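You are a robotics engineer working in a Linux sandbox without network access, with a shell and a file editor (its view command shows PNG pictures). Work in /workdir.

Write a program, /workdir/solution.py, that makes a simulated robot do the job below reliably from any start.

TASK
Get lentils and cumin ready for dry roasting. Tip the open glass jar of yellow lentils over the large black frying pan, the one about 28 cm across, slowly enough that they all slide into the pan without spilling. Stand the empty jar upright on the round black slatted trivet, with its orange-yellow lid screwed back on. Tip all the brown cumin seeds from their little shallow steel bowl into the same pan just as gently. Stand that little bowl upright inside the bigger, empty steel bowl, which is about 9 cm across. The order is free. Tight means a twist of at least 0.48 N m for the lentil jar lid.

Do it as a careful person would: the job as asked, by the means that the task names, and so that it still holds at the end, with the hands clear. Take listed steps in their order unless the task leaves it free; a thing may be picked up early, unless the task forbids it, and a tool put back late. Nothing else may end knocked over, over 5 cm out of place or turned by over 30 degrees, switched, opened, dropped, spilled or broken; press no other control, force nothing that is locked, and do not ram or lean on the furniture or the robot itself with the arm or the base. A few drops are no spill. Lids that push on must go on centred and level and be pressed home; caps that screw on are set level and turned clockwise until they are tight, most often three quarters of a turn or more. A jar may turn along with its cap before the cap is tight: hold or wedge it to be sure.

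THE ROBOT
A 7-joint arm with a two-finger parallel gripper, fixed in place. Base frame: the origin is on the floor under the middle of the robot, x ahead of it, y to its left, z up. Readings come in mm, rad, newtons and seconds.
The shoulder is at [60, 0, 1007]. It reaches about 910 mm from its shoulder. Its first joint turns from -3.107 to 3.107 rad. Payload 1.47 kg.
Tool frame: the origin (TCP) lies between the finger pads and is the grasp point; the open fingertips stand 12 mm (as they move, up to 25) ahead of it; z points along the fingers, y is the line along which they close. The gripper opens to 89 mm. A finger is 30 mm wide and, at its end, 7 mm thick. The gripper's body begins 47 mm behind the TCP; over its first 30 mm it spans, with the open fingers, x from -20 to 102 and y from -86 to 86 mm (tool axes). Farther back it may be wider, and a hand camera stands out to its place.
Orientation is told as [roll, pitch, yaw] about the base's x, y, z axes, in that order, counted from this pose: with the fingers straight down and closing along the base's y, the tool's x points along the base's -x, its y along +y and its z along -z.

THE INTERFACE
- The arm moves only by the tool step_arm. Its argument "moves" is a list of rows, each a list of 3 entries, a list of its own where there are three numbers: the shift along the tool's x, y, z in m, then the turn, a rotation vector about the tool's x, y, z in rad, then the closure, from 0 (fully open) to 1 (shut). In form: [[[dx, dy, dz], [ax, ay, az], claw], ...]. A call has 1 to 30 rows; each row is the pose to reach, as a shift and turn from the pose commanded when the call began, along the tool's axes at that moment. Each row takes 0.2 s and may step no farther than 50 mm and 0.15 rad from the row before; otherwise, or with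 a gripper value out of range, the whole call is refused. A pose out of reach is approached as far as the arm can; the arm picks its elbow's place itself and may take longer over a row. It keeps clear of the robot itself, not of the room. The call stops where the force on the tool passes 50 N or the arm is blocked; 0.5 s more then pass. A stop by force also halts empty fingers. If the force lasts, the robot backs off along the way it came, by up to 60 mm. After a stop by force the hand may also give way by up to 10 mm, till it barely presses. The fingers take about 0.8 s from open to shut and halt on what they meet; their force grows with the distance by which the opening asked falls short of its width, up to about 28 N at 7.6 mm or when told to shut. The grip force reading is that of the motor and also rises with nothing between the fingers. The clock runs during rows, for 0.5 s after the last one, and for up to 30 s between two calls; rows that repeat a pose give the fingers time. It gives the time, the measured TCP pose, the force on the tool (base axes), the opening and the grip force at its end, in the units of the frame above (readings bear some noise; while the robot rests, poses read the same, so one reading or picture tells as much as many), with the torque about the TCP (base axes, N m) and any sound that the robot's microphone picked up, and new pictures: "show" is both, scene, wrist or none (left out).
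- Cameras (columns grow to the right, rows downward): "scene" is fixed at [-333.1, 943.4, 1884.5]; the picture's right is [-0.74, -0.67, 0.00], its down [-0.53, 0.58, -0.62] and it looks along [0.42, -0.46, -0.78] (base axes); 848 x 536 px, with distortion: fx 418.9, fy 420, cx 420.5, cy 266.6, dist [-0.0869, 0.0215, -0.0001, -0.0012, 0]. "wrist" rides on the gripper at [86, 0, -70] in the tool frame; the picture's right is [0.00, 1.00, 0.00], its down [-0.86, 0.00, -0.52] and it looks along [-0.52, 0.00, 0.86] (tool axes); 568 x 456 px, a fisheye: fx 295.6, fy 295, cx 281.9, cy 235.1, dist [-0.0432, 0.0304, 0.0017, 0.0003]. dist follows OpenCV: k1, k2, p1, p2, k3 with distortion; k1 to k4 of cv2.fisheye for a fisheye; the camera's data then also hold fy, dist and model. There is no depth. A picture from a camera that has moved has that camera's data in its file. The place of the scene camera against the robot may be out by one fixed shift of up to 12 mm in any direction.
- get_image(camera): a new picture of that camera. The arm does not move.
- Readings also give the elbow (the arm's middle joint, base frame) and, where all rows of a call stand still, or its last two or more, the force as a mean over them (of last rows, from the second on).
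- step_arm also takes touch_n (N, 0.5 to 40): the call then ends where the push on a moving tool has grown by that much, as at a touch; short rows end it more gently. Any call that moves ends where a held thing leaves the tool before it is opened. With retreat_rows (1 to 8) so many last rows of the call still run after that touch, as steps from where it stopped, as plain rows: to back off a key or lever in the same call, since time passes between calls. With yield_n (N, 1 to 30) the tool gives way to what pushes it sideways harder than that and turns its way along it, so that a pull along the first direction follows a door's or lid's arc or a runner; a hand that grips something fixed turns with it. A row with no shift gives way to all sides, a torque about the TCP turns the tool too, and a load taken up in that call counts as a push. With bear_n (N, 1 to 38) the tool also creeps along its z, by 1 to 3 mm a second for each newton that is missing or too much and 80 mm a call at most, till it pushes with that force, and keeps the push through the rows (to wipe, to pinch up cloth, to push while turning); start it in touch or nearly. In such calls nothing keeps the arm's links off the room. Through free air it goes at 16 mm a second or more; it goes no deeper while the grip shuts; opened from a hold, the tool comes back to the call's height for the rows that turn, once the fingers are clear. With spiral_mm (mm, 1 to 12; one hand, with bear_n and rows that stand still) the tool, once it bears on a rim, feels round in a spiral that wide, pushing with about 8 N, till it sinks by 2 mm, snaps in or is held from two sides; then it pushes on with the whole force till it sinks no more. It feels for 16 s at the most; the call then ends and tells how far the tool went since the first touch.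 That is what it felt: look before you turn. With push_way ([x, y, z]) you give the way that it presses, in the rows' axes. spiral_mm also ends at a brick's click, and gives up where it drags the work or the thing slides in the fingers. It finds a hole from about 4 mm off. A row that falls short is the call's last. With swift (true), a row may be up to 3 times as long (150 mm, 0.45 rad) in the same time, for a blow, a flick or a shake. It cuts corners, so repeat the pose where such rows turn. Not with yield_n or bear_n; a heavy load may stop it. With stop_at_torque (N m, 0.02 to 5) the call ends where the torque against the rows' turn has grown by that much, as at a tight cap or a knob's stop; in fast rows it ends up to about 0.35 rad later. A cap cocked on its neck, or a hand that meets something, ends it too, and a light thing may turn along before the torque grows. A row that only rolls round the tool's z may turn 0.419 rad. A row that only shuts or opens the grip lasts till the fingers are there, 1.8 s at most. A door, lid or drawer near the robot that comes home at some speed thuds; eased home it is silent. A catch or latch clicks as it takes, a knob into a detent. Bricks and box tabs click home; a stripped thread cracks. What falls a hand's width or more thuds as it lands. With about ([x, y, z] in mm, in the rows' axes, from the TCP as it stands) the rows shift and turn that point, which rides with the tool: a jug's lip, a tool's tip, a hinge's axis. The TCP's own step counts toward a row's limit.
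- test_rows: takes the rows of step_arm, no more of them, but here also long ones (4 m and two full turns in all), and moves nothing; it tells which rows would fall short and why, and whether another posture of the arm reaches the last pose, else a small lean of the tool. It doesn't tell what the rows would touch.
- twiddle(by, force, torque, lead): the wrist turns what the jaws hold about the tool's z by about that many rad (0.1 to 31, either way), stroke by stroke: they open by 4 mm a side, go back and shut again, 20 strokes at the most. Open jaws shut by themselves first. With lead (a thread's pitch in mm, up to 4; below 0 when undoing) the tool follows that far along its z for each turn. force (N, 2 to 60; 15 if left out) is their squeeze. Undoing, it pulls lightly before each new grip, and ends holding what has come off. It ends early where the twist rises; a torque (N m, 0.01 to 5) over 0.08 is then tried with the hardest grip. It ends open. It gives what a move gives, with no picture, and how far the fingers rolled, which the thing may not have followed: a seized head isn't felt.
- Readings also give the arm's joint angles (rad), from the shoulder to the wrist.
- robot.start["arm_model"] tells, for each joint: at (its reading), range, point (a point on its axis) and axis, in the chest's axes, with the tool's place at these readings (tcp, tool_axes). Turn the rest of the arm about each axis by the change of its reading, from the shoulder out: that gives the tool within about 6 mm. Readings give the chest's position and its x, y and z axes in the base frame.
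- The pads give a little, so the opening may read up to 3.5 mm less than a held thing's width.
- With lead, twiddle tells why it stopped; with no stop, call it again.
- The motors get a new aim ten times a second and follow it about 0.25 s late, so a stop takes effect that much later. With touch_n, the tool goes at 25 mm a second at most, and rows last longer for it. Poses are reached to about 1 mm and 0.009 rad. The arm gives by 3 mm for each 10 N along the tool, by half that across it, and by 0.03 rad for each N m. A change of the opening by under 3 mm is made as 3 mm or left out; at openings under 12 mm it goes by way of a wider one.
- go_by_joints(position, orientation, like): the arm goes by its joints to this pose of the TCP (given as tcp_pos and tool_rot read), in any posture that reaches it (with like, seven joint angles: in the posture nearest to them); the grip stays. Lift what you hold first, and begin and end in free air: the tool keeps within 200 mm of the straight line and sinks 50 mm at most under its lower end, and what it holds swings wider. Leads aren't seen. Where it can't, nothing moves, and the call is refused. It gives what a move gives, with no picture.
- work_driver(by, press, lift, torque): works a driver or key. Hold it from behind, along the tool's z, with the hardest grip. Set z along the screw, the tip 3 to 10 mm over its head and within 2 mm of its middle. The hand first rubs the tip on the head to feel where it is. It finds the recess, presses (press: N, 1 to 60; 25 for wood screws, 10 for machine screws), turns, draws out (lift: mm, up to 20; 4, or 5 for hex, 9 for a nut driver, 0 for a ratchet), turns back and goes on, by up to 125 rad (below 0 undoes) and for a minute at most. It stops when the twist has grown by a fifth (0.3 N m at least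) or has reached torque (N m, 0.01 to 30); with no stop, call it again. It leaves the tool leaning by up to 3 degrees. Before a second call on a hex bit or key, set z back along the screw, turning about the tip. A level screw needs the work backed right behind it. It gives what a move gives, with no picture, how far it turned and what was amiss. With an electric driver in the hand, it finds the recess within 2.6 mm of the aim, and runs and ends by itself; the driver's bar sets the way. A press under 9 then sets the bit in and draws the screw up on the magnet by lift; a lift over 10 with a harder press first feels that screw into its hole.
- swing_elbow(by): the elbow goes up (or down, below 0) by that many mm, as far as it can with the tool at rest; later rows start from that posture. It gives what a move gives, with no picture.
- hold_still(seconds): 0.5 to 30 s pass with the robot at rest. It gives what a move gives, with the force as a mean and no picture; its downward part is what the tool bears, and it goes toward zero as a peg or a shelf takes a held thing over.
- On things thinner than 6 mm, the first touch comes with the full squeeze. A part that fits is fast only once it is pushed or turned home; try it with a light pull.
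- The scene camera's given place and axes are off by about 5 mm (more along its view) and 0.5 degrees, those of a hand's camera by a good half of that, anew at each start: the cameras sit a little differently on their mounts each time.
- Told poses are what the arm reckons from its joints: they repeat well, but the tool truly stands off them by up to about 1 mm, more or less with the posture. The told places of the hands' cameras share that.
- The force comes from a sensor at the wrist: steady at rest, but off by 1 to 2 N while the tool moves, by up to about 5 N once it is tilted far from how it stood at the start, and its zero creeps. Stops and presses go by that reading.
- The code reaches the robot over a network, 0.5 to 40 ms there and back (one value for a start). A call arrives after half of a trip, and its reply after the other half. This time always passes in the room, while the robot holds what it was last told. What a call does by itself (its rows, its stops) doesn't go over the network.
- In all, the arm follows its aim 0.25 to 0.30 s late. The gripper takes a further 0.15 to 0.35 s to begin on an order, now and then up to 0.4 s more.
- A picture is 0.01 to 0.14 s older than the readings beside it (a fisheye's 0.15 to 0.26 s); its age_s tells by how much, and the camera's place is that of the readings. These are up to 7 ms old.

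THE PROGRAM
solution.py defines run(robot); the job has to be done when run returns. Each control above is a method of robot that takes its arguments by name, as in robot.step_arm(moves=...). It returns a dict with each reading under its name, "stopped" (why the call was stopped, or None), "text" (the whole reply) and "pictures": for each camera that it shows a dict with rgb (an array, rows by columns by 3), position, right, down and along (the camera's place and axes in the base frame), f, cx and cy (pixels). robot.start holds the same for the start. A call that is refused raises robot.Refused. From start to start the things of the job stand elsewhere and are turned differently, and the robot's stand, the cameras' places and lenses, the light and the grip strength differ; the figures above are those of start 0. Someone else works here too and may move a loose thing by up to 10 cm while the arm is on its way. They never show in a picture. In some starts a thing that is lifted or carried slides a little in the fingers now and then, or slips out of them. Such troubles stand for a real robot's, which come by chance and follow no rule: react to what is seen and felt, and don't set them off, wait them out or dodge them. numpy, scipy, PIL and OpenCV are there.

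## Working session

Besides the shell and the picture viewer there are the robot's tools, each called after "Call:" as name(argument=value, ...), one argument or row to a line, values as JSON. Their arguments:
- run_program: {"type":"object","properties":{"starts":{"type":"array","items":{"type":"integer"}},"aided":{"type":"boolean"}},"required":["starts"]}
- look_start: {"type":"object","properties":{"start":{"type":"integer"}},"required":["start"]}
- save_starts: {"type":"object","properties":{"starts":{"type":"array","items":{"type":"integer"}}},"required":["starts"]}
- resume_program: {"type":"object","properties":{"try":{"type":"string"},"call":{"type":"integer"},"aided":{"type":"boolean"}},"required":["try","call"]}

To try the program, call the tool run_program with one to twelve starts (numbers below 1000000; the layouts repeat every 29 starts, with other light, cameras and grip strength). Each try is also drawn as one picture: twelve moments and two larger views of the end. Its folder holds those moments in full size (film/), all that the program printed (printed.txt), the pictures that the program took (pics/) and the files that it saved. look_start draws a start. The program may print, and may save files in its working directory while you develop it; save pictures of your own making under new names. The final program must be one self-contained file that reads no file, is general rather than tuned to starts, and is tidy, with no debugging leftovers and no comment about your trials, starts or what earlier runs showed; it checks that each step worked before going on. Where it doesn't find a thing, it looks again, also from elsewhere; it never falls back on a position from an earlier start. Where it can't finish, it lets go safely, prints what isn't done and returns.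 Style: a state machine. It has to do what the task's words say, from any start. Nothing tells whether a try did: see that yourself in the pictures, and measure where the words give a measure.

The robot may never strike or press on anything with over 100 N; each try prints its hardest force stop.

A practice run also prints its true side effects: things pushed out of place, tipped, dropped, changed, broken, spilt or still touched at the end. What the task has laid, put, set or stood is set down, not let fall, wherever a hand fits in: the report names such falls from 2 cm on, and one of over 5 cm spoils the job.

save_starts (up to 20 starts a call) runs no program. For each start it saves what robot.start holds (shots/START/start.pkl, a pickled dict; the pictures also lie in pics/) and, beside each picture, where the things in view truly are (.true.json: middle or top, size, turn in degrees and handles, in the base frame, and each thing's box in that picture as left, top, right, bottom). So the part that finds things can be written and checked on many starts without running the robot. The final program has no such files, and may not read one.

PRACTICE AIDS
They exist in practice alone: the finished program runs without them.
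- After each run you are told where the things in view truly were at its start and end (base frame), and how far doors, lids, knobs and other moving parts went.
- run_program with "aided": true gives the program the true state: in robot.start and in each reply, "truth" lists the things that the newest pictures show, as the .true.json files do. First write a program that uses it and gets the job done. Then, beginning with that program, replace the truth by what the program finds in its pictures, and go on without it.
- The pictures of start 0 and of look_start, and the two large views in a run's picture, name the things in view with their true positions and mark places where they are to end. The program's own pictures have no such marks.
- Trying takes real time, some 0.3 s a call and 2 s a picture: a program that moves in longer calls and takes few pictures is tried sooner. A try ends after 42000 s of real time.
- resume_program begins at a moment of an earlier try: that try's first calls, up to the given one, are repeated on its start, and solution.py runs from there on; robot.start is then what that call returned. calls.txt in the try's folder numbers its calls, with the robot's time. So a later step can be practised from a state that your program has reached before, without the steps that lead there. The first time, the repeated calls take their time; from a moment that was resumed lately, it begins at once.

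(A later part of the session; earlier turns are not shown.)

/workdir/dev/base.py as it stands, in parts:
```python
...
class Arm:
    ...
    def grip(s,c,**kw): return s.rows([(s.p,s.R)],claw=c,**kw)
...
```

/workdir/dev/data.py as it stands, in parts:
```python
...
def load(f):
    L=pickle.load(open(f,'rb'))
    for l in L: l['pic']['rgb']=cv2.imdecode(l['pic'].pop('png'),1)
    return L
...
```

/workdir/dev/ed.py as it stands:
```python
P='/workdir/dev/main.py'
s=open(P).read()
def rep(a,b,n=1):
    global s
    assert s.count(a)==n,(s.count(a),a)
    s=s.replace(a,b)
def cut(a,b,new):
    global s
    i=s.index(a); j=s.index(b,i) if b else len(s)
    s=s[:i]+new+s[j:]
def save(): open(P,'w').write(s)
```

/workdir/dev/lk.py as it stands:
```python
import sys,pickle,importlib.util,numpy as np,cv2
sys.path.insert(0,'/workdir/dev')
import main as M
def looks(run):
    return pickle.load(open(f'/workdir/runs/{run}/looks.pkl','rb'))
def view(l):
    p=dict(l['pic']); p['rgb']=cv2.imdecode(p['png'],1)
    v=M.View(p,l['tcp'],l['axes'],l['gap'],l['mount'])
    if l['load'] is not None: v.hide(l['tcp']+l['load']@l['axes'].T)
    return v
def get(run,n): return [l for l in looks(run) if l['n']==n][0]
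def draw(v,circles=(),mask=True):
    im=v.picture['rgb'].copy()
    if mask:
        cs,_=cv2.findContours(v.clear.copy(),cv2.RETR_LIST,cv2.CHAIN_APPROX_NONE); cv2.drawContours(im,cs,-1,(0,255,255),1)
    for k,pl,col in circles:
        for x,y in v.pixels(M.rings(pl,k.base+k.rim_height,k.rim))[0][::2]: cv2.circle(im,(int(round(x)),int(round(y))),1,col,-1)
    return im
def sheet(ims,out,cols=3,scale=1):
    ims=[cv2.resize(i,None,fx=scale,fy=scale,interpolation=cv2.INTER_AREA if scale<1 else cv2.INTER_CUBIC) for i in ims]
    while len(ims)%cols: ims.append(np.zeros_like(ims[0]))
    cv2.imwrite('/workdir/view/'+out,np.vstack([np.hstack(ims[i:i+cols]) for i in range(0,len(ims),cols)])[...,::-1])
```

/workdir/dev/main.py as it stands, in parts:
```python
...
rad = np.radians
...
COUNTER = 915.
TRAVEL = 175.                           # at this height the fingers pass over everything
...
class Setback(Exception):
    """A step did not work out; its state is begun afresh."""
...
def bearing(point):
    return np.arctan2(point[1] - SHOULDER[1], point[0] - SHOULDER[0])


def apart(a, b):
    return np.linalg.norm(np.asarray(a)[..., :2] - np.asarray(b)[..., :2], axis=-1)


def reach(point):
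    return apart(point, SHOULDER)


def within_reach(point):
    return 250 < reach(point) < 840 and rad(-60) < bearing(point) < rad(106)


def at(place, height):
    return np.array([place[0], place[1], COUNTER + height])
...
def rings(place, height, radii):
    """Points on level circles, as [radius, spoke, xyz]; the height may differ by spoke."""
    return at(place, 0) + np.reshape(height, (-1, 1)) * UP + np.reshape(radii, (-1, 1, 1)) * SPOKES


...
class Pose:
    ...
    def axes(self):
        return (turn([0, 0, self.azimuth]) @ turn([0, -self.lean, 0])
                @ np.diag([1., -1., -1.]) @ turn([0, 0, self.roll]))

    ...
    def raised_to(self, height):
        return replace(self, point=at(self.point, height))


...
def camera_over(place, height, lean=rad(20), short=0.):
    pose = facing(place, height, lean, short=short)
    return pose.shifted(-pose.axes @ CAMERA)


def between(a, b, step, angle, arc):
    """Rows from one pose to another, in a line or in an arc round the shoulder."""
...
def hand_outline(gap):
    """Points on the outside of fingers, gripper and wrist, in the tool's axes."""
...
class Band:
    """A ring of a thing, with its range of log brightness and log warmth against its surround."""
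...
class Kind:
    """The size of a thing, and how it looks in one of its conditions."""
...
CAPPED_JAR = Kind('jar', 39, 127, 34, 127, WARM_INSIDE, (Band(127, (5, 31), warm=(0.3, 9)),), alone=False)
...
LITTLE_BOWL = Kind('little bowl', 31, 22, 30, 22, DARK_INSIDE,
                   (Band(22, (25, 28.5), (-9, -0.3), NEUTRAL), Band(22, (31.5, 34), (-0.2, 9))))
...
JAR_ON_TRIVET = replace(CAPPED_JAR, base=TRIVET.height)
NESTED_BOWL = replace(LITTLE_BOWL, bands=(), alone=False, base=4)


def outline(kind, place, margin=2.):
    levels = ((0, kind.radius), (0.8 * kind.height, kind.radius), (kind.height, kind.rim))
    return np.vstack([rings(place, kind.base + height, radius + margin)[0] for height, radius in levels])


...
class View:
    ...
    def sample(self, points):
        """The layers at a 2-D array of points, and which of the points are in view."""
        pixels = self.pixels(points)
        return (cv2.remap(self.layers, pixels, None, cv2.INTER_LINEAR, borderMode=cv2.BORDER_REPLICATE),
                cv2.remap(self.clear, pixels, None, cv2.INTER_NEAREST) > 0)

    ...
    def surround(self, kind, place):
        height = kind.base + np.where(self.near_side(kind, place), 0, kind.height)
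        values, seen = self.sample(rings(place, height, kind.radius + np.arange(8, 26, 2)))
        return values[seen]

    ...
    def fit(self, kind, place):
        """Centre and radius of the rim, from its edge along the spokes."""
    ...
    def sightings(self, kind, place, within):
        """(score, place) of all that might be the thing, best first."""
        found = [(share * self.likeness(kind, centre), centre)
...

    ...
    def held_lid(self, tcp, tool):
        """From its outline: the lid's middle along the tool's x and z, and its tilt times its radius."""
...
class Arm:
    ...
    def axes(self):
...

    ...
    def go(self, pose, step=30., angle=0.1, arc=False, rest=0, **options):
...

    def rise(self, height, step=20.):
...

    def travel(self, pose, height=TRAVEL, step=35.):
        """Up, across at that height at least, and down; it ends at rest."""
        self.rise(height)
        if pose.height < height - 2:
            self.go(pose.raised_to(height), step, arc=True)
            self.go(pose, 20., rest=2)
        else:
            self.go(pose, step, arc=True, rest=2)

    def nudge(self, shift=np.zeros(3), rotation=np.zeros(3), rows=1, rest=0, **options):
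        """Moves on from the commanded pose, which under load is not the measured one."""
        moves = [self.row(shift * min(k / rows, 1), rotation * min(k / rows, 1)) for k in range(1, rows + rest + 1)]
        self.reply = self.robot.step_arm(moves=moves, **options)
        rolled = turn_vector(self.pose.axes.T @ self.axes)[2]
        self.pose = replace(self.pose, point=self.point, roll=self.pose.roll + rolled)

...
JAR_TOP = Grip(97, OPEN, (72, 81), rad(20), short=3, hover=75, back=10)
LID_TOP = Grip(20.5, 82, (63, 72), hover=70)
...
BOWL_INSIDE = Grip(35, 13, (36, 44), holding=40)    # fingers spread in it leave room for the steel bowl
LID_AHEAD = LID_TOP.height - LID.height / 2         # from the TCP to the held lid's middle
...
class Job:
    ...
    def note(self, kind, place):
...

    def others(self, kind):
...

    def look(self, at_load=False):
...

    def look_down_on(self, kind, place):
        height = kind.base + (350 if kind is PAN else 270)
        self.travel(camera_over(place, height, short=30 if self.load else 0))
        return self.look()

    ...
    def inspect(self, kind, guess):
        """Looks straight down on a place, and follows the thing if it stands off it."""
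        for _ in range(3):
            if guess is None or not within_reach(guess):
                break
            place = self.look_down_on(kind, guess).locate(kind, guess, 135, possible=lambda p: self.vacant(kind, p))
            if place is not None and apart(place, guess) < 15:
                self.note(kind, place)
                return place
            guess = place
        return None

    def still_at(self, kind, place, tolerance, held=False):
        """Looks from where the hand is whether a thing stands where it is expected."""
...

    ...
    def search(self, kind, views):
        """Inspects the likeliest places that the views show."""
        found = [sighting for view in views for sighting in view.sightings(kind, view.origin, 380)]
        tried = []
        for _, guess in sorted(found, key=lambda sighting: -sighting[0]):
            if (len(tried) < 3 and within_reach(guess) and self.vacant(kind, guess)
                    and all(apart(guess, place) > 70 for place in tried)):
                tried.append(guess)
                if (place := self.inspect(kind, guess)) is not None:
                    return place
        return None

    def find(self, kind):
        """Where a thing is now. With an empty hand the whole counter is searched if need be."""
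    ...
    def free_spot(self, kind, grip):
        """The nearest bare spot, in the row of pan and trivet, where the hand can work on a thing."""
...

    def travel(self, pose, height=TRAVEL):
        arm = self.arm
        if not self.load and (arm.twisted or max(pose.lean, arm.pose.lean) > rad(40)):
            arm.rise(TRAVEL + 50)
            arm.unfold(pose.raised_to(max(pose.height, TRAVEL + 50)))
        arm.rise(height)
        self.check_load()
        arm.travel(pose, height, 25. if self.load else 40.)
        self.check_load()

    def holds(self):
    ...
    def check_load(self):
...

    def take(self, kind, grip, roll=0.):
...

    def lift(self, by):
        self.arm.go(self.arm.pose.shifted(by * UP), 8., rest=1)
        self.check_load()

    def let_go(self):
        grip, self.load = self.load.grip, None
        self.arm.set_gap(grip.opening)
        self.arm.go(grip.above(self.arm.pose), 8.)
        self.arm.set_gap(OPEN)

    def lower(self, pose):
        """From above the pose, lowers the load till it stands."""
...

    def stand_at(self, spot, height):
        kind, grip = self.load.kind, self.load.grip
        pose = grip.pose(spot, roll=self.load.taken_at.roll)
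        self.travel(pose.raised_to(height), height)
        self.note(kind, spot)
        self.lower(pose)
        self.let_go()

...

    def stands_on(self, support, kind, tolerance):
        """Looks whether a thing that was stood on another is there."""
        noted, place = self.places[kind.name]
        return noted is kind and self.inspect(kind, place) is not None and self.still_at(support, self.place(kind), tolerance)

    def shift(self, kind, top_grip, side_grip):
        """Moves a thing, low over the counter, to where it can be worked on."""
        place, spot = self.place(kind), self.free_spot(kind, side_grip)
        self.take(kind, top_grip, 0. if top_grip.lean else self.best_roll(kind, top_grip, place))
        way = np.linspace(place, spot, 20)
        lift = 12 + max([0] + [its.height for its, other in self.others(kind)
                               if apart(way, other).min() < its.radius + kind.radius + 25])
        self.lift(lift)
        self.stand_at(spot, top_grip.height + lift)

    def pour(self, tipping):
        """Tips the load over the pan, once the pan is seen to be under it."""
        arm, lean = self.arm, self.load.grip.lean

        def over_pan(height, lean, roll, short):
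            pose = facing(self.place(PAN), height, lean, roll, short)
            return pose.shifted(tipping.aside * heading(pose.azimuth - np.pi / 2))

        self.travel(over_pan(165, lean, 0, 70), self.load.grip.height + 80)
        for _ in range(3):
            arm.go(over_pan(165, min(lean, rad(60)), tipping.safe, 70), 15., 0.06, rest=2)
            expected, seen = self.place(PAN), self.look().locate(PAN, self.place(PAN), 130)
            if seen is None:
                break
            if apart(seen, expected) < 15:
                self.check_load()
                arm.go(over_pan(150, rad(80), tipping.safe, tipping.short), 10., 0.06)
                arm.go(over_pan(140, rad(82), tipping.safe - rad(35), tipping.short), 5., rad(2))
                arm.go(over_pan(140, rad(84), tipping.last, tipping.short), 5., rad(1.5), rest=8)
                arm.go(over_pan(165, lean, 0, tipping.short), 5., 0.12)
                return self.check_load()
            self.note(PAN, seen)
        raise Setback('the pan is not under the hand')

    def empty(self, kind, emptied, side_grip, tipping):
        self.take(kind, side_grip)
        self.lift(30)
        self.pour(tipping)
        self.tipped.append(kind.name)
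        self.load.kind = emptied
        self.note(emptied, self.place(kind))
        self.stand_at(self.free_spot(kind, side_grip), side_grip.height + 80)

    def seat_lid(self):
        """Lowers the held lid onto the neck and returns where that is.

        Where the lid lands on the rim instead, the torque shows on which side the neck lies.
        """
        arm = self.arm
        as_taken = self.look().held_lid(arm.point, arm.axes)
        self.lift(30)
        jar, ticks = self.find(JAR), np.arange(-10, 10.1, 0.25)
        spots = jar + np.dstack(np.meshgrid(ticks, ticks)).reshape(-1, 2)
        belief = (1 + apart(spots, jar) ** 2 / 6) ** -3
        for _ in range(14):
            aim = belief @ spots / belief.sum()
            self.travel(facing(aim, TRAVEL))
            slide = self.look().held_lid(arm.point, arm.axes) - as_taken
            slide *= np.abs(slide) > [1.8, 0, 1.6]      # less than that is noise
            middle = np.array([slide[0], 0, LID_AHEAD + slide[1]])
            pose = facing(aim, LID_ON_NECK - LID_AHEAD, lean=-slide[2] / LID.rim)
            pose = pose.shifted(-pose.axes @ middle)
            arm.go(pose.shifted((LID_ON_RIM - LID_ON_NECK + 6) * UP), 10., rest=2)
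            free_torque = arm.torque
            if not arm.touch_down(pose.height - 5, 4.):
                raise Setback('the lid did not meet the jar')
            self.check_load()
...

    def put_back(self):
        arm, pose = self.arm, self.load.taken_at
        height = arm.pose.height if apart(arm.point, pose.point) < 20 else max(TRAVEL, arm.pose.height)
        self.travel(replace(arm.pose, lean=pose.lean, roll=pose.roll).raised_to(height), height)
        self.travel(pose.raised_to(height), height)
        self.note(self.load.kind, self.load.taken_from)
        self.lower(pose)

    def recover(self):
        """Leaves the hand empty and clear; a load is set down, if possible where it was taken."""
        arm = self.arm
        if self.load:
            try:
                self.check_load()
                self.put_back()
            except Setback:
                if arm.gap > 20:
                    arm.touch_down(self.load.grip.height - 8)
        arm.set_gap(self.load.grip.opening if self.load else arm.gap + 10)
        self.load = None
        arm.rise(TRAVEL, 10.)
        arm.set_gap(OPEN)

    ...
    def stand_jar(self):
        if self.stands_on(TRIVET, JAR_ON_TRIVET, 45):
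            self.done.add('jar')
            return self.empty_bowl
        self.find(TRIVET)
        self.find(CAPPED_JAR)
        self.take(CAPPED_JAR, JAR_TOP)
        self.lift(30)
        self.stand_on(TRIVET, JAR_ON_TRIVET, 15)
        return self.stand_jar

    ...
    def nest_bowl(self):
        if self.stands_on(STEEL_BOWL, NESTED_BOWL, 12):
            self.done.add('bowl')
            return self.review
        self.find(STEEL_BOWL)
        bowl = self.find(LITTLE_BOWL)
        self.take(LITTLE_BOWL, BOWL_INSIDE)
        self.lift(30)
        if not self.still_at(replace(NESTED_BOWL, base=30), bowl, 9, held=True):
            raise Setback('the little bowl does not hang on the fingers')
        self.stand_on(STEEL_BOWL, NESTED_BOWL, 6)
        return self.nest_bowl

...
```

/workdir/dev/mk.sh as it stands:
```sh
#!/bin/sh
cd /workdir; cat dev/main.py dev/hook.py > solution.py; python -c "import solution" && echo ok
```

```bash
cd /workdir && python - <<'E'
import sys,glob,os; sys.path.insert(0,'dev')
from lk import *
from dataclasses import replace
K=M.Kind('little bowl',31,22,25,2,(-1,0),(),alone=False,base=4)
for d in sorted(glob.glob('runs/03[56]*_start*/looks.pkl')):
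    run=d.split('/')[1]; L=looks(run)
    a=[l for l in L if l['tag']=='nest_bowl/find/inspect/look_down_on/look'][:1]
    b=[l for l in L if l['tag']=='nest_bowl/stands_on/inspect/look_down_on/look'][:1]
    if not(a and b): continue
    o=[]
    for l in a+b:
        v=view(l); c=np.array(l['truth']['steel']['centre'][:2])
        s=v.sightings(K,c,135)
        p=s[0][1]
        ar=np.median(v.surround(K,p),0)
        prof=[np.median(v.sample(M.rings(p,4+h,np.arange(r0,r1)))[0][...,0])-ar[0] for h,r0,r1 in((2,5,22),(2,26,29),(22,32,36))]
        o.append('%s fit %s %s'%([('%.2f'%x,(p-c).round().tolist()) for x,p in s[:2]],(v.fit(K,p)[0]-c).round(1),np.round(prof,2)))
    print(run,' || '.join(o))
E
```

```text
036_start10 [('0.52', [9.0, -2.0]), ('0.38', [3.0, 10.0])] fit [6.3 1.1] [ 0.1   0.02 -0.13] || [('0.75', [-3.0, 1.0]), ('0.45', [10.0, -4.0])] fit [-2.2  1. ] [ 0.2  -0.16 -0.97]
036_start11 [('0.49', [131.0, -22.0]), ('0.49', [2.0, -8.0])] fit [136.8 -23.5] [-0.11 -0.21 -0.16] || [('0.76', [-0.0, 1.0]), ('0.51', [6.0, 10.0])] fit [-0.8  1.5] [ 0.22 -0.24 -1.04]
036_start12 [('0.44', [5.0, -11.0]), ('0.44', [5.0, -5.0])] fit [ 5.2 -5.9] [0.03 0.03 0.06] || [('0.74', [-1.0, -1.0]), ('0.50', [4.0, 10.0])] fit [-0.8 -0.6] [ 0.17 -0.22 -1.02]
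036_start13 [('0.43', [-45.0, -116.0]), ('0.38', [-0.0, -14.0])] fit [ -45.4 -116.5] [-0.85 -0.2  -0.08] || [('0.67', [1.0, 1.0]), ('0.48', [-7.0, -5.0])] fit [1.3 1. ] [ 0.12 -0.19 -1.1 ]
036_start14 [('0.53', [-66.0, -116.0]), ('0.48', [7.0, -4.0])] fit [ -65.7 -116. ] [-0.68 -0.12 -0.04] || [('0.73', [-2.0, 0.0]), ('0.58', [-5.0, -8.0])] fit [-2.   0.7] [ 0.17 -0.25 -1.  ]
036_start15 [('0.74', [-56.0, -48.0]), ('0.47', [-9.0, 6.0])] fit [-56.5 -48.2] [ 0.16 -0.56 -0.06] || [('0.84', [-2.0, -2.0]), ('0.53', [1.0, 10.0])] fit [-3.1 -1.4] [ 0.19 -0.29 -1.03]
036_start8 [('0.48', [-34.0, -99.0]), ('0.47', [-37.0, -100.0])] fit [-37.  -97.5] [-0.87 -0.51 -0.27] || [('0.74', [-3.0, -1.0]), ('0.53', [-1.0, 12.0])] fit [-3.6 -0.1] [ 0.11 -0.26 -1.02]
036_start9 [('0.55', [8.0, -4.0]), ('0.40', [-0.0, 11.0])] fit [6.1 0.7] [ 0.12  0.08 -0.15] || [('0.79', [-2.0, -2.0]), ('0.57', [-6.0, -9.0])] fit [-2.7 -1.3] [ 0.22 -0.26 -0.98]
```

```bash
cd /workdir && cat > /tmp/e.py <<'E'
import sys; sys.path.insert(0,'/workdir/dev')
import ed
from ed import rep,cut,save
rep('''def within_reach(point):
    return 250 < reach(point) < 840 and rad(-60) < bearing(point) < rad(106)


''','')
rep('''NESTED_BOWL = replace(LITTLE_BOWL, bands=(), alone=False, base=4)
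''','''HANGING_BOWL = replace(LITTLE_BOWL, bands=(), base=20)
NESTED_BOWL = replace(LITTLE_BOWL, rim=25, rim_height=2, edge=(-1, 0), alone=False, base=4,
                      bands=(Band(22, (32, 36), bright=(-9, -0.5)),))
''')
rep('''def outline(kind, place, margin=2.):''','''def within_reach(kind, place):
    return 250 < reach(place) < 720 + kind.radius and rad(-60) < bearing(place) < rad(106)


def outline(kind, place, margin=2.):''')
rep('not within_reach(guess)','not within_reach(kind, guess)')
rep('and within_reach(guess)','and within_reach(kind, guess)')
rep('''        self.travel(camera_over(place, height, short=30 if self.load else 0))''',
'''        self.travel(camera_over(place, height, short=max(reach(place) - 740, 30 if self.load else 0)))''')
cut('    def lift(self, by):','    def let_go(self):','''    def lift_to(self, height):
        self.arm.go(self.arm.pose.raised_to(height), 8., rest=1)
        self.check_load()

    def headroom(self, pose):
        """The least height at which hand and load pass over all that is near a pose."""
        points = pose.point + np.vstack([hand_outline(self.arm.gap), self.load.shape]) @ pose.axes.T
        tops = [(its.base + its.height) * (apart(points, place) < its.radius + 25)
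                for its, place in self.others(self.load.kind)]
        return pose.height + 15 + np.max(COUNTER + np.array(tops) - points[:, 2])

    def carry(self, pose):
        """Takes the load over a pose, as low as the things on the way allow."""
        arm = self.arm
        height = max(map(self.headroom, [arm.pose] + between(arm.pose, pose, 10., 0.1, True)))
        self.lift_to(height)
        arm.go(pose.raised_to(height), 20., arc=True, rest=2)
        self.check_load()

''')
cut('    def stand_at(self, spot, height):','    def stands_on(self','''    def stand_at(self, spot):
        pose = self.load.grip.pose(spot, roll=self.load.taken_at.roll)
        self.carry(pose)
        self.note(self.load.kind, spot)
        self.lower(pose)
        self.let_go()

    def stand_on(self, support, kind, tolerance):
        """Stands the load on another thing, which is looked at again before the fingers let go."""
        for _ in range(3):
            place = self.place(support)
            pose = self.load.grip.pose(place, kind.base)
            self.carry(pose)
            if self.still_at(support, place, tolerance):
                self.lower(pose)
                if abs(self.arm.height - pose.height) < 10 and self.still_at(support, place, tolerance):
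                    self.note(kind, place)
                    return self.let_go()
            self.find(support)
        raise Setback(f'the {support.name} is not under the {kind.name}')

''')
cut('        way = np.linspace(place, spot, 20)','    def pour(self','''        self.stand_at(spot)

''')
rep('''        self.travel(over_pan(165, lean, 0, 70), self.load.grip.height + 80)
''','''        self.carry(over_pan(165, lean, 0, 70))
''')
rep('''        self.take(kind, side_grip)
        self.lift(30)
''','''        self.take(kind, side_grip)
''')
rep('self.stand_at(self.free_spot(kind, side_grip), side_grip.height + 80)','self.stand_at(self.free_spot(kind, side_grip))')
rep('''        as_taken = self.look().held_lid(arm.point, arm.axes)
        self.lift(30)
''','''        as_taken = (self.look().held_lid(arm.point, arm.axes) + [0, LID_AHEAD, 0]) / 2
        self.lift_to(LID_TOP.height + 30)
''')
rep('[1.8, 0, 1.6]','[1.8, 2, 1.6]')
cut('    def put_back(self):','    def recover(self):','''    def put_back(self):
        pose = self.load.taken_at
        self.carry(replace(self.arm.pose, lean=pose.lean, roll=pose.roll))
        self.carry(pose)
        self.note(self.load.kind, self.load.taken_from)
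        self.lower(pose)

''')
rep('''        self.take(CAPPED_JAR, JAR_TOP)
        self.lift(30)
''','''        self.take(CAPPED_JAR, JAR_TOP)
''')
rep('''        self.lift(30)
        if not self.still_at(replace(NESTED_BOWL, base=30), bowl, 9, held=True):''','''        self.lift_to(BOWL_INSIDE.height + HANGING_BOWL.base)
        if not self.still_at(HANGING_BOWL, bowl, 9, held=True):''')
rep('base=20)','base=30)')
rep('''    def travel(self, pose, height=TRAVEL):
        arm = self.arm
        if not self.load''','''    def travel(self, pose):
        """Up, across over everything, and down; it ends at rest."""
        arm = self.arm
        if not self.load''')
rep('''        arm.rise(height)
        self.check_load()
        arm.travel(pose, height, 25. if self.load else 40.)
        self.check_load()
''','''        arm.rise(TRAVEL)
        self.check_load()
        arm.go(pose.raised_to(max(pose.height, TRAVEL)), 25. if self.load else 40., arc=True, rest=2)
        if pose.height < TRAVEL - 5:
            arm.go(pose, 20., rest=2)
        self.check_load()
''')
cut('    def travel(self, pose, height=TRAVEL, step=35.):','    def nudge(self','')
save()
E
python /tmp/e.py && grep -n "\.travel(\|\.lift(" dev/main.py | wc -l; grep -n "arm.travel\|\.lift(" dev/main.py; sh dev/mk.sh; grep -n "stand_jar/find" runs/036_start15/trace.txt | head -3 | cut -c1-100
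```

```text
6
ok
188:187 331s stand_jar/find/inspect/look_down_on/travel/rise [477.9, 311.0, 1090.0] F[-0.2, -0.1, 1.
189:188 338s stand_jar/find/inspect/look_down_on/travel/travel/go [574.4, 172.0, 1090.5] F[-0.1, -0.
190:189 look stand_jar/find/inspect/look_down_on/look 
```

Call:
run_program(
  starts=[15,16,17,18,20,21,22,23,24,25,26,28],
  aided=true,
)

```text
start 15: the program ran to its end; ended at 408 s after 214 calls; force stops 0; side effects: none; picture: runs/037_start15/film.png
truly, at the start (base frame, mm): lentil jar middle [496.0, 330.0, 976.0], turned 69.0 degrees; frying pan middle [8.0, 769.0, 958.0], turned 135.0 degrees; trivet middle [629.0, 190.0, 924.0], turned -30.0 degrees; cumin bowl middle [191.0, 471.0, 926.0], turned -83.0 degrees; steel serving bowl middle [253.0, 577.0, 935.0], turned 25.0 degrees; lentil jar lid middle [332.0, 403.0, 922.0], turned -45.0 degrees
truly, at the end (base frame, mm): lentil jar middle [630.0, 190.0, 994.0], turned -5.0 degrees; frying pan middle [8.0, 769.0, 958.0], turned 135.0 degrees; trivet middle [629.0, 190.0, 924.0], turned -30.0 degrees; cumin bowl middle [252.0, 576.0, 930.0], turned -94.0 degrees; steel serving bowl middle [253.0, 577.0, 935.0], turned 25.0 degrees; lentil jar lid middle [630.0, 190.0, 1052.0], turned -35.0 degrees; salt cup middle [706.0, 407.0, 937.0], turned -45.0 degrees; garam masala cup middle [649.0, 436.0, 937.0], turned -45.0 degrees; spare spice cup middle [703.0, 471.0, 937.0], turned -45.0 degrees; turmeric cup middle [760.0, 441.0, 937.0], turned -45.0 degrees; round spice box middle [703.0, 471.0, 943.0], turned -45.0 degrees; ground coriander cup middle [647.0, 500.0, 937.0], turned -45.0 degrees
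truly, parts that move: top right drawer unit pan drawer slides from 0 (shut) to 475 (open) mm: 0 at the start, 0 to 0 on the way, 0 at the end; front right knob turns from 0 (shut) to 180 (open) degrees: 0 at the start, 0 to 0 on the way, 0 at the end; front right coil turns from 0 (shut) to 100 (open) degrees: -0 at the start, -0 to -0 on the way, -0 at the end; back right knob turns from 0 (shut) to 180 (open) degrees: 0 at the start, 0 to 0 on the way, 0 at the end; back left knob turns from 0 (shut) to 180 (open) degrees: 0 at the start, 0 to 0 on the way, 0 at the end
The lid took 0.62 N m.
The job is done.

start 16: the program ran to its end; ended at 854 s after 493 calls; force stops 0; side effects: cumin bowl tipped; picture: runs/037_start16/film.png
truly, at the start (base frame, mm): lentil jar middle [444.0, 468.0, 976.0], turned -126.0 degrees; frying pan middle [44.0, 734.0, 958.0], turned 135.0 degrees; trivet middle [692.0, 68.0, 924.0], turned 159.0 degrees; cumin bowl middle [336.0, 540.0, 926.0], turned 38.0 degrees; steel serving bowl middle [265.0, 415.0, 935.0], turned -46.0 degrees
truly, at the end (base frame, mm): lentil jar middle [691.0, 67.0, 994.0], turned 135.0 degrees; frying pan middle [44.0, 734.0, 958.0], turned 135.0 degrees; trivet middle [692.0, 68.0, 924.0], turned 159.0 degrees; cumin bowl middle [116.0, 592.0, 933.0], turned 158.0 degrees; steel serving bowl middle [265.0, 415.0, 935.0], turned -46.0 degrees
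truly, parts that move: front right knob turns from 0 (shut) to 180 (open) degrees: 0 at the start, 0 to 0 on the way, 0 at the end; front right coil turns from 0 (shut) to 100 (open) degrees: -0 at the start, -0 to -0 on the way, -0 at the end; back right knob turns from 0 (shut) to 180 (open) degrees: 0 at the start, 0 to 0 on the way, 0 at the end; back left knob turns from 0 (shut) to 180 (open) degrees: 0 at the start, 0 to 0 on the way, 0 at the end; top right drawer unit pan drawer slides from 0 (shut) to 475 (open) mm: 0 at the start, 0 to 0 on the way, 0 at the end
cap_jar: the arm did not get there: stopped in row 8: the force on the tool changed by as much as was asked; the commanded pose now lies on the row's line, as far along as the tool got
cap_jar: the arm did not get there: stopped in row 8: the force on the tool changed by as much as was asked; the commanded pose now lies on the row's line, as far along as the tool got
cap_jar: the arm did not get there: stopped in row 7: the force on the tool changed by as much as was asked; the commanded pose now lies on the row's line, as far along as the tool got
cap_jar: the arm did not get there: stopped in row 9: the force on the tool changed by as much as was asked; the commanded pose now lies on the row's line, as far along as the tool got
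cap_jar: the arm did not get there: stopped in row 12: the force on the tool changed by as much as was asked; the commanded pose now lies on the row's line, as far along as the tool got
cap_jar: the arm did not get there: stopped in row 13: the force on the tool changed by as much as was asked; the commanded pose now lies on the row's line, as far along as the tool got
cap_jar: the arm did not get there: stopped in row 15: the force on the tool changed by as much as was asked; the commanded pose now lies on the row's line, as far along as the tool got
The lid took 0.62 N m.
empty_bowl: the arm did not get there: out of reach
empty_bowl: the little bowl is not to be seen
empty_bowl: the little bowl is not to be seen
empty_bowl: the little bowl is not to be seen
empty_bowl: the little bowl is not to be seen
empty_bowl: the little bowl is not to be seen
empty_bowl: the little bowl is not to be seen
empty_bowl: the little bowl is not to be seen
Not done: the cumin in the pan; the little bowl in the steel bowl.

start 17: the program ran to its end; ended at 701 s after 404 calls; force stops 0; side effects: frying pan was pushed out of place; something was spilt; picture: runs/037_start17/film.png
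truly, at the start (base frame, mm): lentil jar middle [450.0, 353.0, 976.0], turned 67.0 degrees; frying pan middle [-27.0, 734.0, 958.0], turned 135.0 degrees; trivet middle [642.0, 119.0, 924.0], turned 0.0 degrees; cumin bowl middle [306.0, 500.0, 926.0], turned 55.0 degrees; steel serving bowl middle [149.0, 459.0, 935.0], turned -22.0 degrees; lentil jar lid middle [297.0, 368.0, 922.0], turned -45.0 degrees
truly, at the end (base frame, mm): lentil jar middle [642.0, 118.0, 994.0], turned -13.0 degrees; frying pan middle [24.0, 645.0, 958.0], turned 162.0 degrees; trivet middle [642.0, 119.0, 924.0], turned 1.0 degrees; cumin bowl middle [104.0, 576.0, 942.0], turned 100.0 degrees; steel serving bowl middle [165.0, 435.0, 935.0], turned -49.0 degrees; lentil jar lid middle [642.0, 118.0, 1052.0], turned -71.0 degrees
truly, parts that move: top right drawer unit pan drawer slides from 0 (shut) to 475 (open) mm: 0 at the start, 0 to 0 on the way, 0 at the end; front right knob turns from 0 (shut) to 180 (open) degrees: 0 at the start, 0 to 0 on the way, 0 at the end; front right coil turns from 0 (shut) to 100 (open) degrees: -0 at the start, -0 to -0 on the way, -0 at the end; back right knob turns from 0 (shut) to 180 (open) degrees: 0 at the start, 0 to 0 on the way, 0 at the end
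The lid took 0.62 N m.
empty_bowl: the arm did not get there: stopped in row 18: the arm was blocked; the commanded pose is now the measured one
empty_bowl: the little bowl is not to be seen
empty_bowl: the little bowl is not to be seen
empty_bowl: the little bowl is not to be seen
empty_bowl: the little bowl is not to be seen
empty_bowl: the little bowl is not to be seen
empty_bowl: the little bowl is not to be seen
empty_bowl: the little bowl is not to be seen
Not done: the cumin in the pan; the little bowl in the steel bowl.

start 18: the program ran to its end; ended at 411 s after 217 calls; force stops 0; side effects: none; picture: runs/037_start18/film.png
truly, at the start (base frame, mm): lentil jar middle [447.0, 289.0, 976.0], turned -167.0 degrees; frying pan middle [-27.0, 663.0, 958.0], turned 135.0 degrees; trivet middle [614.0, 69.0, 924.0], turned 127.0 degrees; cumin bowl middle [292.0, 455.0, 926.0], turned -113.0 degrees; steel serving bowl middle [161.0, 366.0, 935.0], turned -170.0 degrees; lentil jar lid middle [297.0, 297.0, 922.0], turned -45.0 degrees; garam masala cup middle [614.0, 330.0, 937.0], turned -45.0 degrees
truly, at the end (base frame, mm): lentil jar middle [616.0, 68.0, 994.0], turned 109.0 degrees; frying pan middle [-27.0, 663.0, 958.0], turned 135.0 degrees; trivet middle [614.0, 69.0, 924.0], turned 127.0 degrees; cumin bowl middle [162.0, 365.0, 930.0], turned -101.0 degrees; steel serving bowl middle [161.0, 366.0, 935.0], turned -170.0 degrees; lentil jar lid middle [616.0, 68.0, 1052.0], turned -70.0 degrees; salt cup middle [671.0, 300.0, 937.0], turned -45.0 degrees; garam masala cup middle [614.0, 330.0, 937.0], turned -45.0 degrees; turmeric cup middle [725.0, 335.0, 937.0], turned -45.0 degrees; spare spice cup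 middle [668.0, 364.0, 937.0], turned -45.0 degrees; round spice box middle [668.0, 364.0, 943.0], turned -45.0 degrees; ground coriander cup middle [611.0, 394.0, 937.0], turned -45.0 degrees
truly, parts that move: top right drawer unit pan drawer slides from 0 (shut) to 475 (open) mm: 0 at the start, 0 to 0 on the way, 0 at the end; front right knob turns from 0 (shut) to 180 (open) degrees: 0 at the start, 0 to 0 on the way, 0 at the end; front right coil turns from 0 (shut) to 100 (open) degrees: -0 at the start, -0 to -0 on the way, -0 at the end; back right knob turns from 0 (shut) to 180 (open) degrees: 0 at the start, 0 to 0 on the way, 0 at the end; back left knob turns from 0 (shut) to 180 (open) degrees: 0 at the start, 0 to 0 on the way, 0 at the end
The lid took 0.62 N m.
The job is done.

start 20: the program ran to its end; ended at 518 s after 287 calls; force stops 0; side effects: none; picture: runs/037_start20/film.png
truly, at the start (base frame, mm): lentil jar middle [479.0, 399.0, 976.0], turned -55.0 degrees; frying pan middle [8.0, 769.0, 958.0], turned 135.0 degrees; trivet middle [617.0, 162.0, 924.0], turned -100.0 degrees; cumin bowl middle [341.0, 538.0, 926.0], turned 157.0 degrees; steel serving bowl middle [213.0, 499.0, 935.0], turned -5.0 degrees
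truly, at the end (base frame, mm): lentil jar middle [617.0, 162.0, 994.0], turned -148.0 degrees; frying pan middle [8.0, 769.0, 958.0], turned 135.0 degrees; trivet middle [617.0, 162.0, 924.0], turned -100.0 degrees; cumin bowl middle [211.0, 498.0, 930.0], turned 178.0 degrees; steel serving bowl middle [213.0, 499.0, 935.0], turned -5.0 degrees; lentil jar lid middle [617.0, 162.0, 1052.0], turned -93.0 degrees; salt cup middle [706.0, 407.0, 937.0], turned -45.0 degrees; garam masala cup middle [649.0, 436.0, 937.0], turned -45.0 degrees
truly, parts that move: top right drawer unit pan drawer slides from 0 (shut) to 475 (open) mm: 0 at the start, 0 to 0 on the way, 0 at the end; front right knob turns from 0 (shut) to 180 (open) degrees: 0 at the start, 0 to 0 on the way, 0 at the end; front right coil turns from 0 (shut) to 100 (open) degrees: -0 at the start, -0 to -0 on the way, -0 at the end; back right knob turns from 0 (shut) to 180 (open) degrees: 0 at the start, 0 to 0 on the way, 0 at the end; back left knob turns from 0 (shut) to 180 (open) degrees: 0 at the start, 0 to 0 on the way, 0 at the end
cap_jar: the lid did not meet the jar
The lid took 0.62 N m.
nest_bowl: the little bowl does not hang on the fingers
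The job is done.

start 21: the program ran to its end; ended at 462 s after 256 calls; force stops 7, the hardest at 59 N; side effects: none; picture: runs/037_start21/film.png
truly, at the start (base frame, mm): lentil jar middle [359.0, 440.0, 976.0], turned 143.0 degrees; frying pan middle [-62.0, 769.0, 958.0], turned 135.0 degrees; trivet middle [543.0, 215.0, 924.0], turned 50.0 degrees; cumin bowl middle [279.0, 537.0, 926.0], turned 102.0 degrees; steel serving bowl middle [148.0, 472.0, 935.0], turned 115.0 degrees; lentil jar lid middle [261.0, 403.0, 922.0], turned -45.0 degrees
truly, at the end (base frame, mm): lentil jar middle [545.0, 217.0, 994.0], turned 40.0 degrees; frying pan middle [-62.0, 769.0, 958.0], turned 135.0 degrees; trivet middle [543.0, 215.0, 924.0], turned 50.0 degrees; cumin bowl middle [147.0, 472.0, 930.0], turned 124.0 degrees; steel serving bowl middle [148.0, 472.0, 935.0], turned 115.0 degrees; lentil jar lid middle [545.0, 217.0, 1052.0], turned -116.0 degrees; salt cup middle [635.0, 407.0, 937.0], turned -45.0 degrees; garam masala cup middle [579.0, 436.0, 937.0], turned -45.0 degrees; spare spice cup middle [633.0, 470.0, 937.0], turned -45.0 degrees; round spice box middle [633.0, 470.0, 943.0], turned -45.0 degrees; turmeric cup middle [689.0, 441.0, 937.0], turned -45.0 degrees; ground coriander cup middle [576.0, 500.0, 937.0], turned -45.0 degrees
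truly, parts that move: top right drawer unit pan drawer slides from 0 (shut) to 475 (open) mm: 0 at the start, 0 to 0 on the way, 0 at the end; front right knob turns from 0 (shut) to 180 (open) degrees: 0 at the start, 0 to 0 on the way, 0 at the end; front right coil turns from 0 (shut) to 100 (open) degrees: -0 at the start, -0 to -0 on the way, -0 at the end; back right knob turns from 0 (shut) to 180 (open) degrees: 0 at the start, 0 to 0 on the way, 0 at the end; back left knob turns from 0 (shut) to 180 (open) degrees: 0 at the start, 0 to 0 on the way, 0 at the end
The lid took 0.62 N m.
The job is done.

start 22: the program ran to its end; ended at 717 s after 405 calls; force stops 0; side effects: none; picture: runs/037_start22/film.png
truly, at the start (base frame, mm): lentil jar middle [446.0, 246.0, 976.0], turned 133.0 degrees; frying pan middle [8.0, 699.0, 958.0], turned 135.0 degrees; trivet middle [722.0, 17.0, 924.0], turned 87.0 degrees; cumin bowl middle [339.0, 479.0, 926.0], turned -137.0 degrees; steel serving bowl middle [211.0, 381.0, 935.0], turned 46.0 degrees; lentil jar lid middle [332.0, 332.0, 922.0], turned -45.0 degrees
truly, at the end (base frame, mm): lentil jar middle [722.0, 16.0, 994.0], turned 49.0 degrees; frying pan middle [8.0, 699.0, 958.0], turned 135.0 degrees; trivet middle [722.0, 17.0, 924.0], turned 87.0 degrees; cumin bowl middle [72.0, 574.0, 942.0], turned -102.0 degrees; steel serving bowl middle [211.0, 381.0, 935.0], turned 46.0 degrees
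truly, parts that move: top right drawer unit pan drawer slides from 0 (shut) to 475 (open) mm: 0 at the start, 0 to 0 on the way, 0 at the end; front right knob turns from 0 (shut) to 180 (open) degrees: 0 at the start, 0 to 0 on the way, 0 at the end; front right coil turns from 0 (shut) to 100 (open) degrees: -0 at the start, -0 to -0 on the way, -0 at the end; back right knob turns from 0 (shut) to 180 (open) degrees: 0 at the start, 0 to 0 on the way, 0 at the end; back left knob turns from 0 (shut) to 180 (open) degrees: 0 at the start, 0 to 0 on the way, 0 at the end
The lid took 0.62 N m.
empty_bowl: the arm did not get there: out of reach
empty_bowl: the little bowl is not to be seen
empty_bowl: the little bowl is not to be seen
empty_bowl: the little bowl is not to be seen
empty_bowl: the little bowl is not to be seen
empty_bowl: the little bowl is not to be seen
empty_bowl: the little bowl is not to be seen
empty_bowl: the little bowl is not to be seen
Not done: the cumin in the pan; the little bowl in the steel bowl.

start 23: the program crashed; ended at 343 s after 183 calls; force stops 0; side effects: frying pan tipped; frying pan on the floor; spilled 100 ml or g; frying pan was pushed out of place; katori is still touched; frying pan was dropped, not set down; picture: runs/037_start23/film.png
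truly, at the start (base frame, mm): lentil jar middle [333.0, 257.0, 976.0], turned -17.0 degrees; frying pan middle [-27.0, 734.0, 958.0], turned 135.0 degrees; trivet middle [558.0, 159.0, 924.0], turned -141.0 degrees; cumin bowl middle [377.0, 435.0, 926.0], turned -133.0 degrees; steel serving bowl middle [201.0, 530.0, 935.0], turned 179.0 degrees; lentil jar lid middle [297.0, 368.0, 922.0], turned -45.0 degrees
truly, at the end (base frame, mm): lentil jar middle [558.0, 160.0, 994.0], turned -94.0 degrees; frying pan middle [-569.0, 342.0, 26.0], turned -135.0 degrees; trivet middle [558.0, 159.0, 924.0], turned -141.0 degrees; cumin bowl middle [160.0, 627.0, 926.0], turned -113.0 degrees; steel serving bowl middle [203.0, 526.0, 935.0], turned 179.0 degrees; dried chilli middle [324.0, 632.0, 922.0], turned -31.0 degrees; dried chilli middle [314.0, 699.0, 922.0], turned 35.0 degrees; chilli plate middle [336.0, 668.0, 923.0], turned -45.0 degrees; dried chilli middle [335.0, 681.0, 923.0], turned -149.0 degrees; dried chilli middle [367.0, 662.0, 922.0], turned 73.0 degrees; quarter teaspoon middle [446.0, 558.0, 916.0], turned -113.0 degrees; front right coil middle [196.0, 925.0, 928.0], turned to -0.0 degrees (shut 0.0, open 100.0); small drip bowl middle [198.0, 926.0, 908.0], turned -45.0 degrees; small frying pan middle [126.0, 965.0, 957.0], turned 141.0 degrees; front right knob middle [38.0, 925.0, 932.0], turned to 0.0 degrees (shut 0.0, open 180.0); hing pot middle [474.0, 721.0, 943.0], turned -37.0 degrees
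truly, parts that move: top right drawer unit pan drawer slides from 0 (shut) to 475 (open) mm: 0 at the start, 0 to 0 on the way, 0 at the end; front right knob turns from 0 (shut) to 180 (open) degrees: 0 at the start, 0 to 0 on the way, 0 at the end; front right coil turns from 0 (shut) to 100 (open) degrees: -0 at the start, -0 to -0 on the way, -0 at the end; back right knob turns from 0 (shut) to 180 (open) degrees: 0 at the start, 0 to 0 on the way, 0 at the end; back left knob turns from 0 (shut) to 180 (open) degrees: 0 at the start, 0 to 0 on the way, 0 at the end
The lid took 0.62 N m.
empty_bowl: the arm did not get there: stopped in row 27: the arm was blocked; the commanded pose is now the measured one
Traceback (most recent call last):
  File "solution.py", line 995, in run
    state = state()
  File "solution.py", line 959, in empty_bowl
    self.empty(kind, LITTLE_BOWL, BOWL_SIDE, BOWL_TIPPING)
    ~~~~~~~~~~^^^^^^^^^^^^^^^^^^^^^^^^^^^^^^^^^^^^^^^^^^^^
  File "solution.py", line 781, in empty
    self.pour(tipping)
    ~~~~~~~~~^^^^^^^^^
  File "solution.py", line 763, in pour
    self.carry(over_pan(165, lean, 0, 70))
    ~~~~~~~~~~^^^^^^^^^^^^^^^^^^^^^^^^^^^^
  File "solution.py", line 705, in carry
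    arm.go(pose.raised_to(height), 20., arc=True, rest=2)
    ~~~~~~^^^^^^^^^^^^^^^^^^^^^^^^^^^^^^^^^^^^^^^^^^^^^^^
  File "solution.py", line 419, in go
    raise Setback(f"the arm did not get there: {self.reply['stopped'] or 'out of reach'}")
<run_path>.Setback: the arm did not get there: stopped in row 27: the arm was blocked; the commanded pose is now the measured one

During handling of the above exception, another exception occurred:

Traceback (most recent call last):
  File "solution.py", line 1042, in run
    try: job.run()
         ~~~~~~~^^
  File "solution.py", line 998, in run
    self.recover()
    ~~~~~~~~~~~~^^
  File "solution.py", line 882, in recover
    arm.rise(TRAVEL, 10.)
    ~~~~~~~~^^^^^^^^^^^^^
  File "solution.py", line 424, in rise
    self.follow(between(self.pose, self.pose.raised_to(height), step, 0.1, False))
    ~~~~~~~~~~~^^^^^^^^^^^^^^^^^^^^^^^^^^^^^^^^^^^^^^^^^^^^^^^^^^^^^^^^^^^^^^^^^^^
  File "solution.py", line 410, in follow
    self.reply = self.robot.step_arm(moves=moves, **options)
                 ~~~~~~~~~~~~~~~~~~~^^^^^^^^^^^^^^^^^^^^^^^^
  File "solution.py", line 1025, in call
    r=getattr(s.r,name)(**kw); s.n+=1
Refused: row 1 steps farther than a row can; nothing moved

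start 24: the program ran to its end; ended at 730 s after 405 calls; force stops 0; side effects: none; picture: runs/037_start24/film.png
truly, at the start (base frame, mm): lentil jar middle [460.0, 352.0, 976.0], turned 47.0 degrees; frying pan middle [8.0, 699.0, 958.0], turned 135.0 degrees; trivet middle [609.0, 100.0, 924.0], turned 148.0 degrees; cumin bowl middle [380.0, 460.0, 926.0], turned -152.0 degrees; steel serving bowl middle [235.0, 499.0, 935.0], turned 160.0 degrees; lentil jar lid middle [332.0, 332.0, 922.0], turned -45.0 degrees
truly, at the end (base frame, mm): lentil jar middle [610.0, 100.0, 994.0], turned -34.0 degrees; frying pan middle [0.0, 687.0, 958.0], turned 132.0 degrees; trivet middle [609.0, 100.0, 924.0], turned 148.0 degrees; cumin bowl middle [23.0, 552.0, 939.0], turned -119.0 degrees; steel serving bowl middle [235.0, 499.0, 935.0], turned 160.0 degrees; lentil jar lid middle [610.0, 100.0, 1052.0], turned -131.0 degrees
truly, parts that move: top right drawer unit pan drawer slides from 0 (shut) to 475 (open) mm: 0 at the start, 0 to 0 on the way, 0 at the end; front right knob turns from 0 (shut) to 180 (open) degrees: 0 at the start, 0 to 0 on the way, 0 at the end; front right coil turns from 0 (shut) to 100 (open) degrees: -0 at the start, -0 to -0 on the way, -0 at the end; back right knob turns from 0 (shut) to 180 (open) degrees: 0 at the start, 0 to 0 on the way, 0 at the end; back left knob turns from 0 (shut) to 180 (open) degrees: 0 at the start, 0 to 0 on the way, 0 at the end
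The lid took 0.62 N m.
empty_bowl: the arm did not get there: out of reach
empty_bowl: the little bowl is not to be seen
empty_bowl: the little bowl is not to be seen
empty_bowl: the little bowl is not to be seen
empty_bowl: the little bowl is not to be seen
empty_bowl: the little bowl is not to be seen
empty_bowl: the little bowl is not to be seen
empty_bowl: the little bowl is not to be seen
Not done: the cumin in the pan; the little bowl in the steel bowl.

start 25: the program ran to its end; ended at 426 s after 227 calls; force stops 0; side effects: none; picture: runs/037_start25/film.png
truly, at the start (base frame, mm): lentil jar middle [455.0, 364.0, 976.0], turned -138.0 degrees; frying pan middle [-62.0, 769.0, 958.0], turned 135.0 degrees; trivet middle [554.0, 197.0, 924.0], turned -110.0 degrees; cumin bowl middle [236.0, 515.0, 926.0], turned -111.0 degrees; steel serving bowl middle [143.0, 452.0, 935.0], turned -39.0 degrees; lentil jar lid middle [261.0, 403.0, 922.0], turned -45.0 degrees; dried chilli middle [288.0, 667.0, 922.0], turned -31.0 degrees; quarter teaspoon middle [411.0, 594.0, 916.0], turned -113.0 degrees; measuring teaspoon middle [453.0, 565.0, 917.0], turned -107.0 degrees; chilli plate middle [300.0, 704.0, 923.0], turned -45.0 degrees; dried chilli middle [331.0, 698.0, 922.0], turned 73.0 degrees
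truly, at the end (base frame, mm): lentil jar middle [555.0, 198.0, 994.0], turned 147.0 degrees; frying pan middle [-62.0, 769.0, 958.0], turned 135.0 degrees; trivet middle [554.0, 197.0, 924.0], turned -110.0 degrees; cumin bowl middle [143.0, 452.0, 930.0], turned -105.0 degrees; steel serving bowl middle [143.0, 452.0, 935.0], turned -39.0 degrees; lentil jar lid middle [555.0, 198.0, 1052.0], turned -98.0 degrees; salt cup middle [635.0, 407.0, 937.0], turned -45.0 degrees; garam masala cup middle [579.0, 436.0, 937.0], turned -45.0 degrees; spare spice cup middle [633.0, 470.0, 937.0], turned -45.0 degrees; turmeric cup middle [689.0, 441.0, 937.0], turned -45.0 degrees; round spice box middle [633.0, 470.0, 943.0], turned -45.0 degrees; ground coriander cup middle [576.0, 500.0, 937.0], turned -45.0 degrees
truly, parts that move: top right drawer unit pan drawer slides from 0 (shut) to 475 (open) mm: 0 at the start, 0 to 0 on the way, 0 at the end; front right knob turns from 0 (shut) to 180 (open) degrees: 0 at the start, 0 to 0 on the way, 0 at the end; front right coil turns from 0 (shut) to 100 (open) degrees: -0 at the start, -0 to -0 on the way, -0 at the end; back right knob turns from 0 (shut) to 180 (open) degrees: 0 at the start, 0 to 0 on the way, 0 at the end; back left knob turns from 0 (shut) to 180 (open) degrees: 0 at the start, 0 to 0 on the way, 0 at the end
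The lid took 0.62 N m.
The job is done.

start 26: the program ran to its end; ended at 785 s after 431 calls; force stops 0; side effects: none; picture: runs/037_start26/film.png
truly, at the start (base frame, mm): lentil jar middle [404.0, 390.0, 976.0], turned -109.0 degrees; frying pan middle [-62.0, 769.0, 958.0], turned 135.0 degrees; trivet middle [629.0, 64.0, 924.0], turned -28.0 degrees; cumin bowl middle [311.0, 499.0, 926.0], turned 53.0 degrees; steel serving bowl middle [102.0, 488.0, 935.0], turned 96.0 degrees; lentil jar lid middle [262.0, 403.0, 922.0], turned -45.0 degrees
truly, at the end (base frame, mm): lentil jar middle [630.0, 65.0, 994.0], turned 141.0 degrees; frying pan middle [-62.0, 769.0, 958.0], turned 135.0 degrees; trivet middle [629.0, 64.0, 924.0], turned -28.0 degrees; cumin bowl middle [311.0, 497.0, 926.0], turned 48.0 degrees; steel serving bowl middle [102.0, 488.0, 935.0], turned 96.0 degrees; lentil jar lid middle [630.0, 65.0, 1052.0], turned -128.0 degrees
truly, parts that move: top right drawer unit pan drawer slides from 0 (shut) to 475 (open) mm: 0 at the start, 0 to 0 on the way, 0 at the end; front right knob turns from 0 (shut) to 180 (open) degrees: 0 at the start, 0 to 0 on the way, 0 at the end; front right coil turns from 0 (shut) to 100 (open) degrees: -0 at the start, -0 to -0 on the way, -0 at the end; back right knob turns from 0 (shut) to 180 (open) degrees: 0 at the start, 0 to 0 on the way, 0 at the end; back left knob turns from 0 (shut) to 180 (open) degrees: 0 at the start, 0 to 0 on the way, 0 at the end
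The lid took 0.57 N m.
empty_bowl: the arm did not get there: stopped in row 28: the arm was blocked (arm near the robot's body); the commanded pose is now the measured one
empty_bowl: the little bowl is not to be seen
empty_bowl: the little bowl is not to be seen
empty_bowl: the little bowl is not to be seen
empty_bowl: the little bowl is not to be seen
empty_bowl: the little bowl is not to be seen
empty_bowl: the little bowl is not to be seen
empty_bowl: the little bowl is not to be seen
Not done: the cumin in the pan; the little bowl in the steel bowl.

start 28: the program ran to its end; ended at 485 s after 258 calls; force stops 0; side effects: none; picture: runs/037_start28/film.png
truly, at the start (base frame, mm): lentil jar middle [320.0, 230.0, 976.0], turned -44.0 degrees; frying pan middle [-62.0, 698.0, 958.0], turned 135.0 degrees; trivet middle [587.0, 44.0, 924.0], turned 150.0 degrees; cumin bowl middle [286.0, 468.0, 926.0], turned -140.0 degrees; steel serving bowl middle [189.0, 408.0, 935.0], turned -64.0 degrees; lentil jar lid middle [261.0, 332.0, 922.0], turned -45.0 degrees; garam masala cup middle [579.0, 366.0, 937.0], turned -45.0 degrees; measuring teaspoon middle [453.0, 494.0, 917.0], turned -107.0 degrees; ground coriander cup middle [576.0, 430.0, 937.0], turned -45.0 degrees; quarter teaspoon middle [411.0, 523.0, 916.0], turned -113.0 degrees; salt cup middle [635.0, 336.0, 937.0], turned -45.0 degrees; spare spice cup middle [633.0, 400.0, 937.0], turned -45.0 degrees; round spice box middle [633.0, 400.0, 943.0], turned -45.0 degrees; peppercorns cup middle [630.0, 464.0, 937.0], turned -45.0 degrees
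truly, at the end (base frame, mm): lentil jar middle [586.0, 45.0, 994.0], turned -133.0 degrees; frying pan middle [-62.0, 698.0, 958.0], turned 135.0 degrees; trivet middle [587.0, 44.0, 924.0], turned 150.0 degrees; cumin bowl middle [189.0, 408.0, 930.0], turned -129.0 degrees; steel serving bowl middle [189.0, 408.0, 935.0], turned -64.0 degrees; lentil jar lid middle [586.0, 45.0, 1052.0], turned -110.0 degrees; salt cup middle [635.0, 336.0, 937.0], turned -45.0 degrees; garam masala cup middle [579.0, 366.0, 937.0], turned -45.0 degrees
truly, parts that move: top right drawer unit pan drawer slides from 0 (shut) to 475 (open) mm: 0 at the start, 0 to 0 on the way, 0 at the end; front right knob turns from 0 (shut) to 180 (open) degrees: 0 at the start, 0 to 0 on the way, 0 at the end; front right coil turns from 0 (shut) to 100 (open) degrees: -0 at the start, -0 to -0 on the way, -0 at the end; back right knob turns from 0 (shut) to 180 (open) degrees: 0 at the start, 0 to 0 on the way, 0 at the end; back left knob turns from 0 (shut) to 180 (open) degrees: 0 at the start, 0 to 0 on the way, 0 at the end
The lid took 0.62 N m.
The job is done.
```

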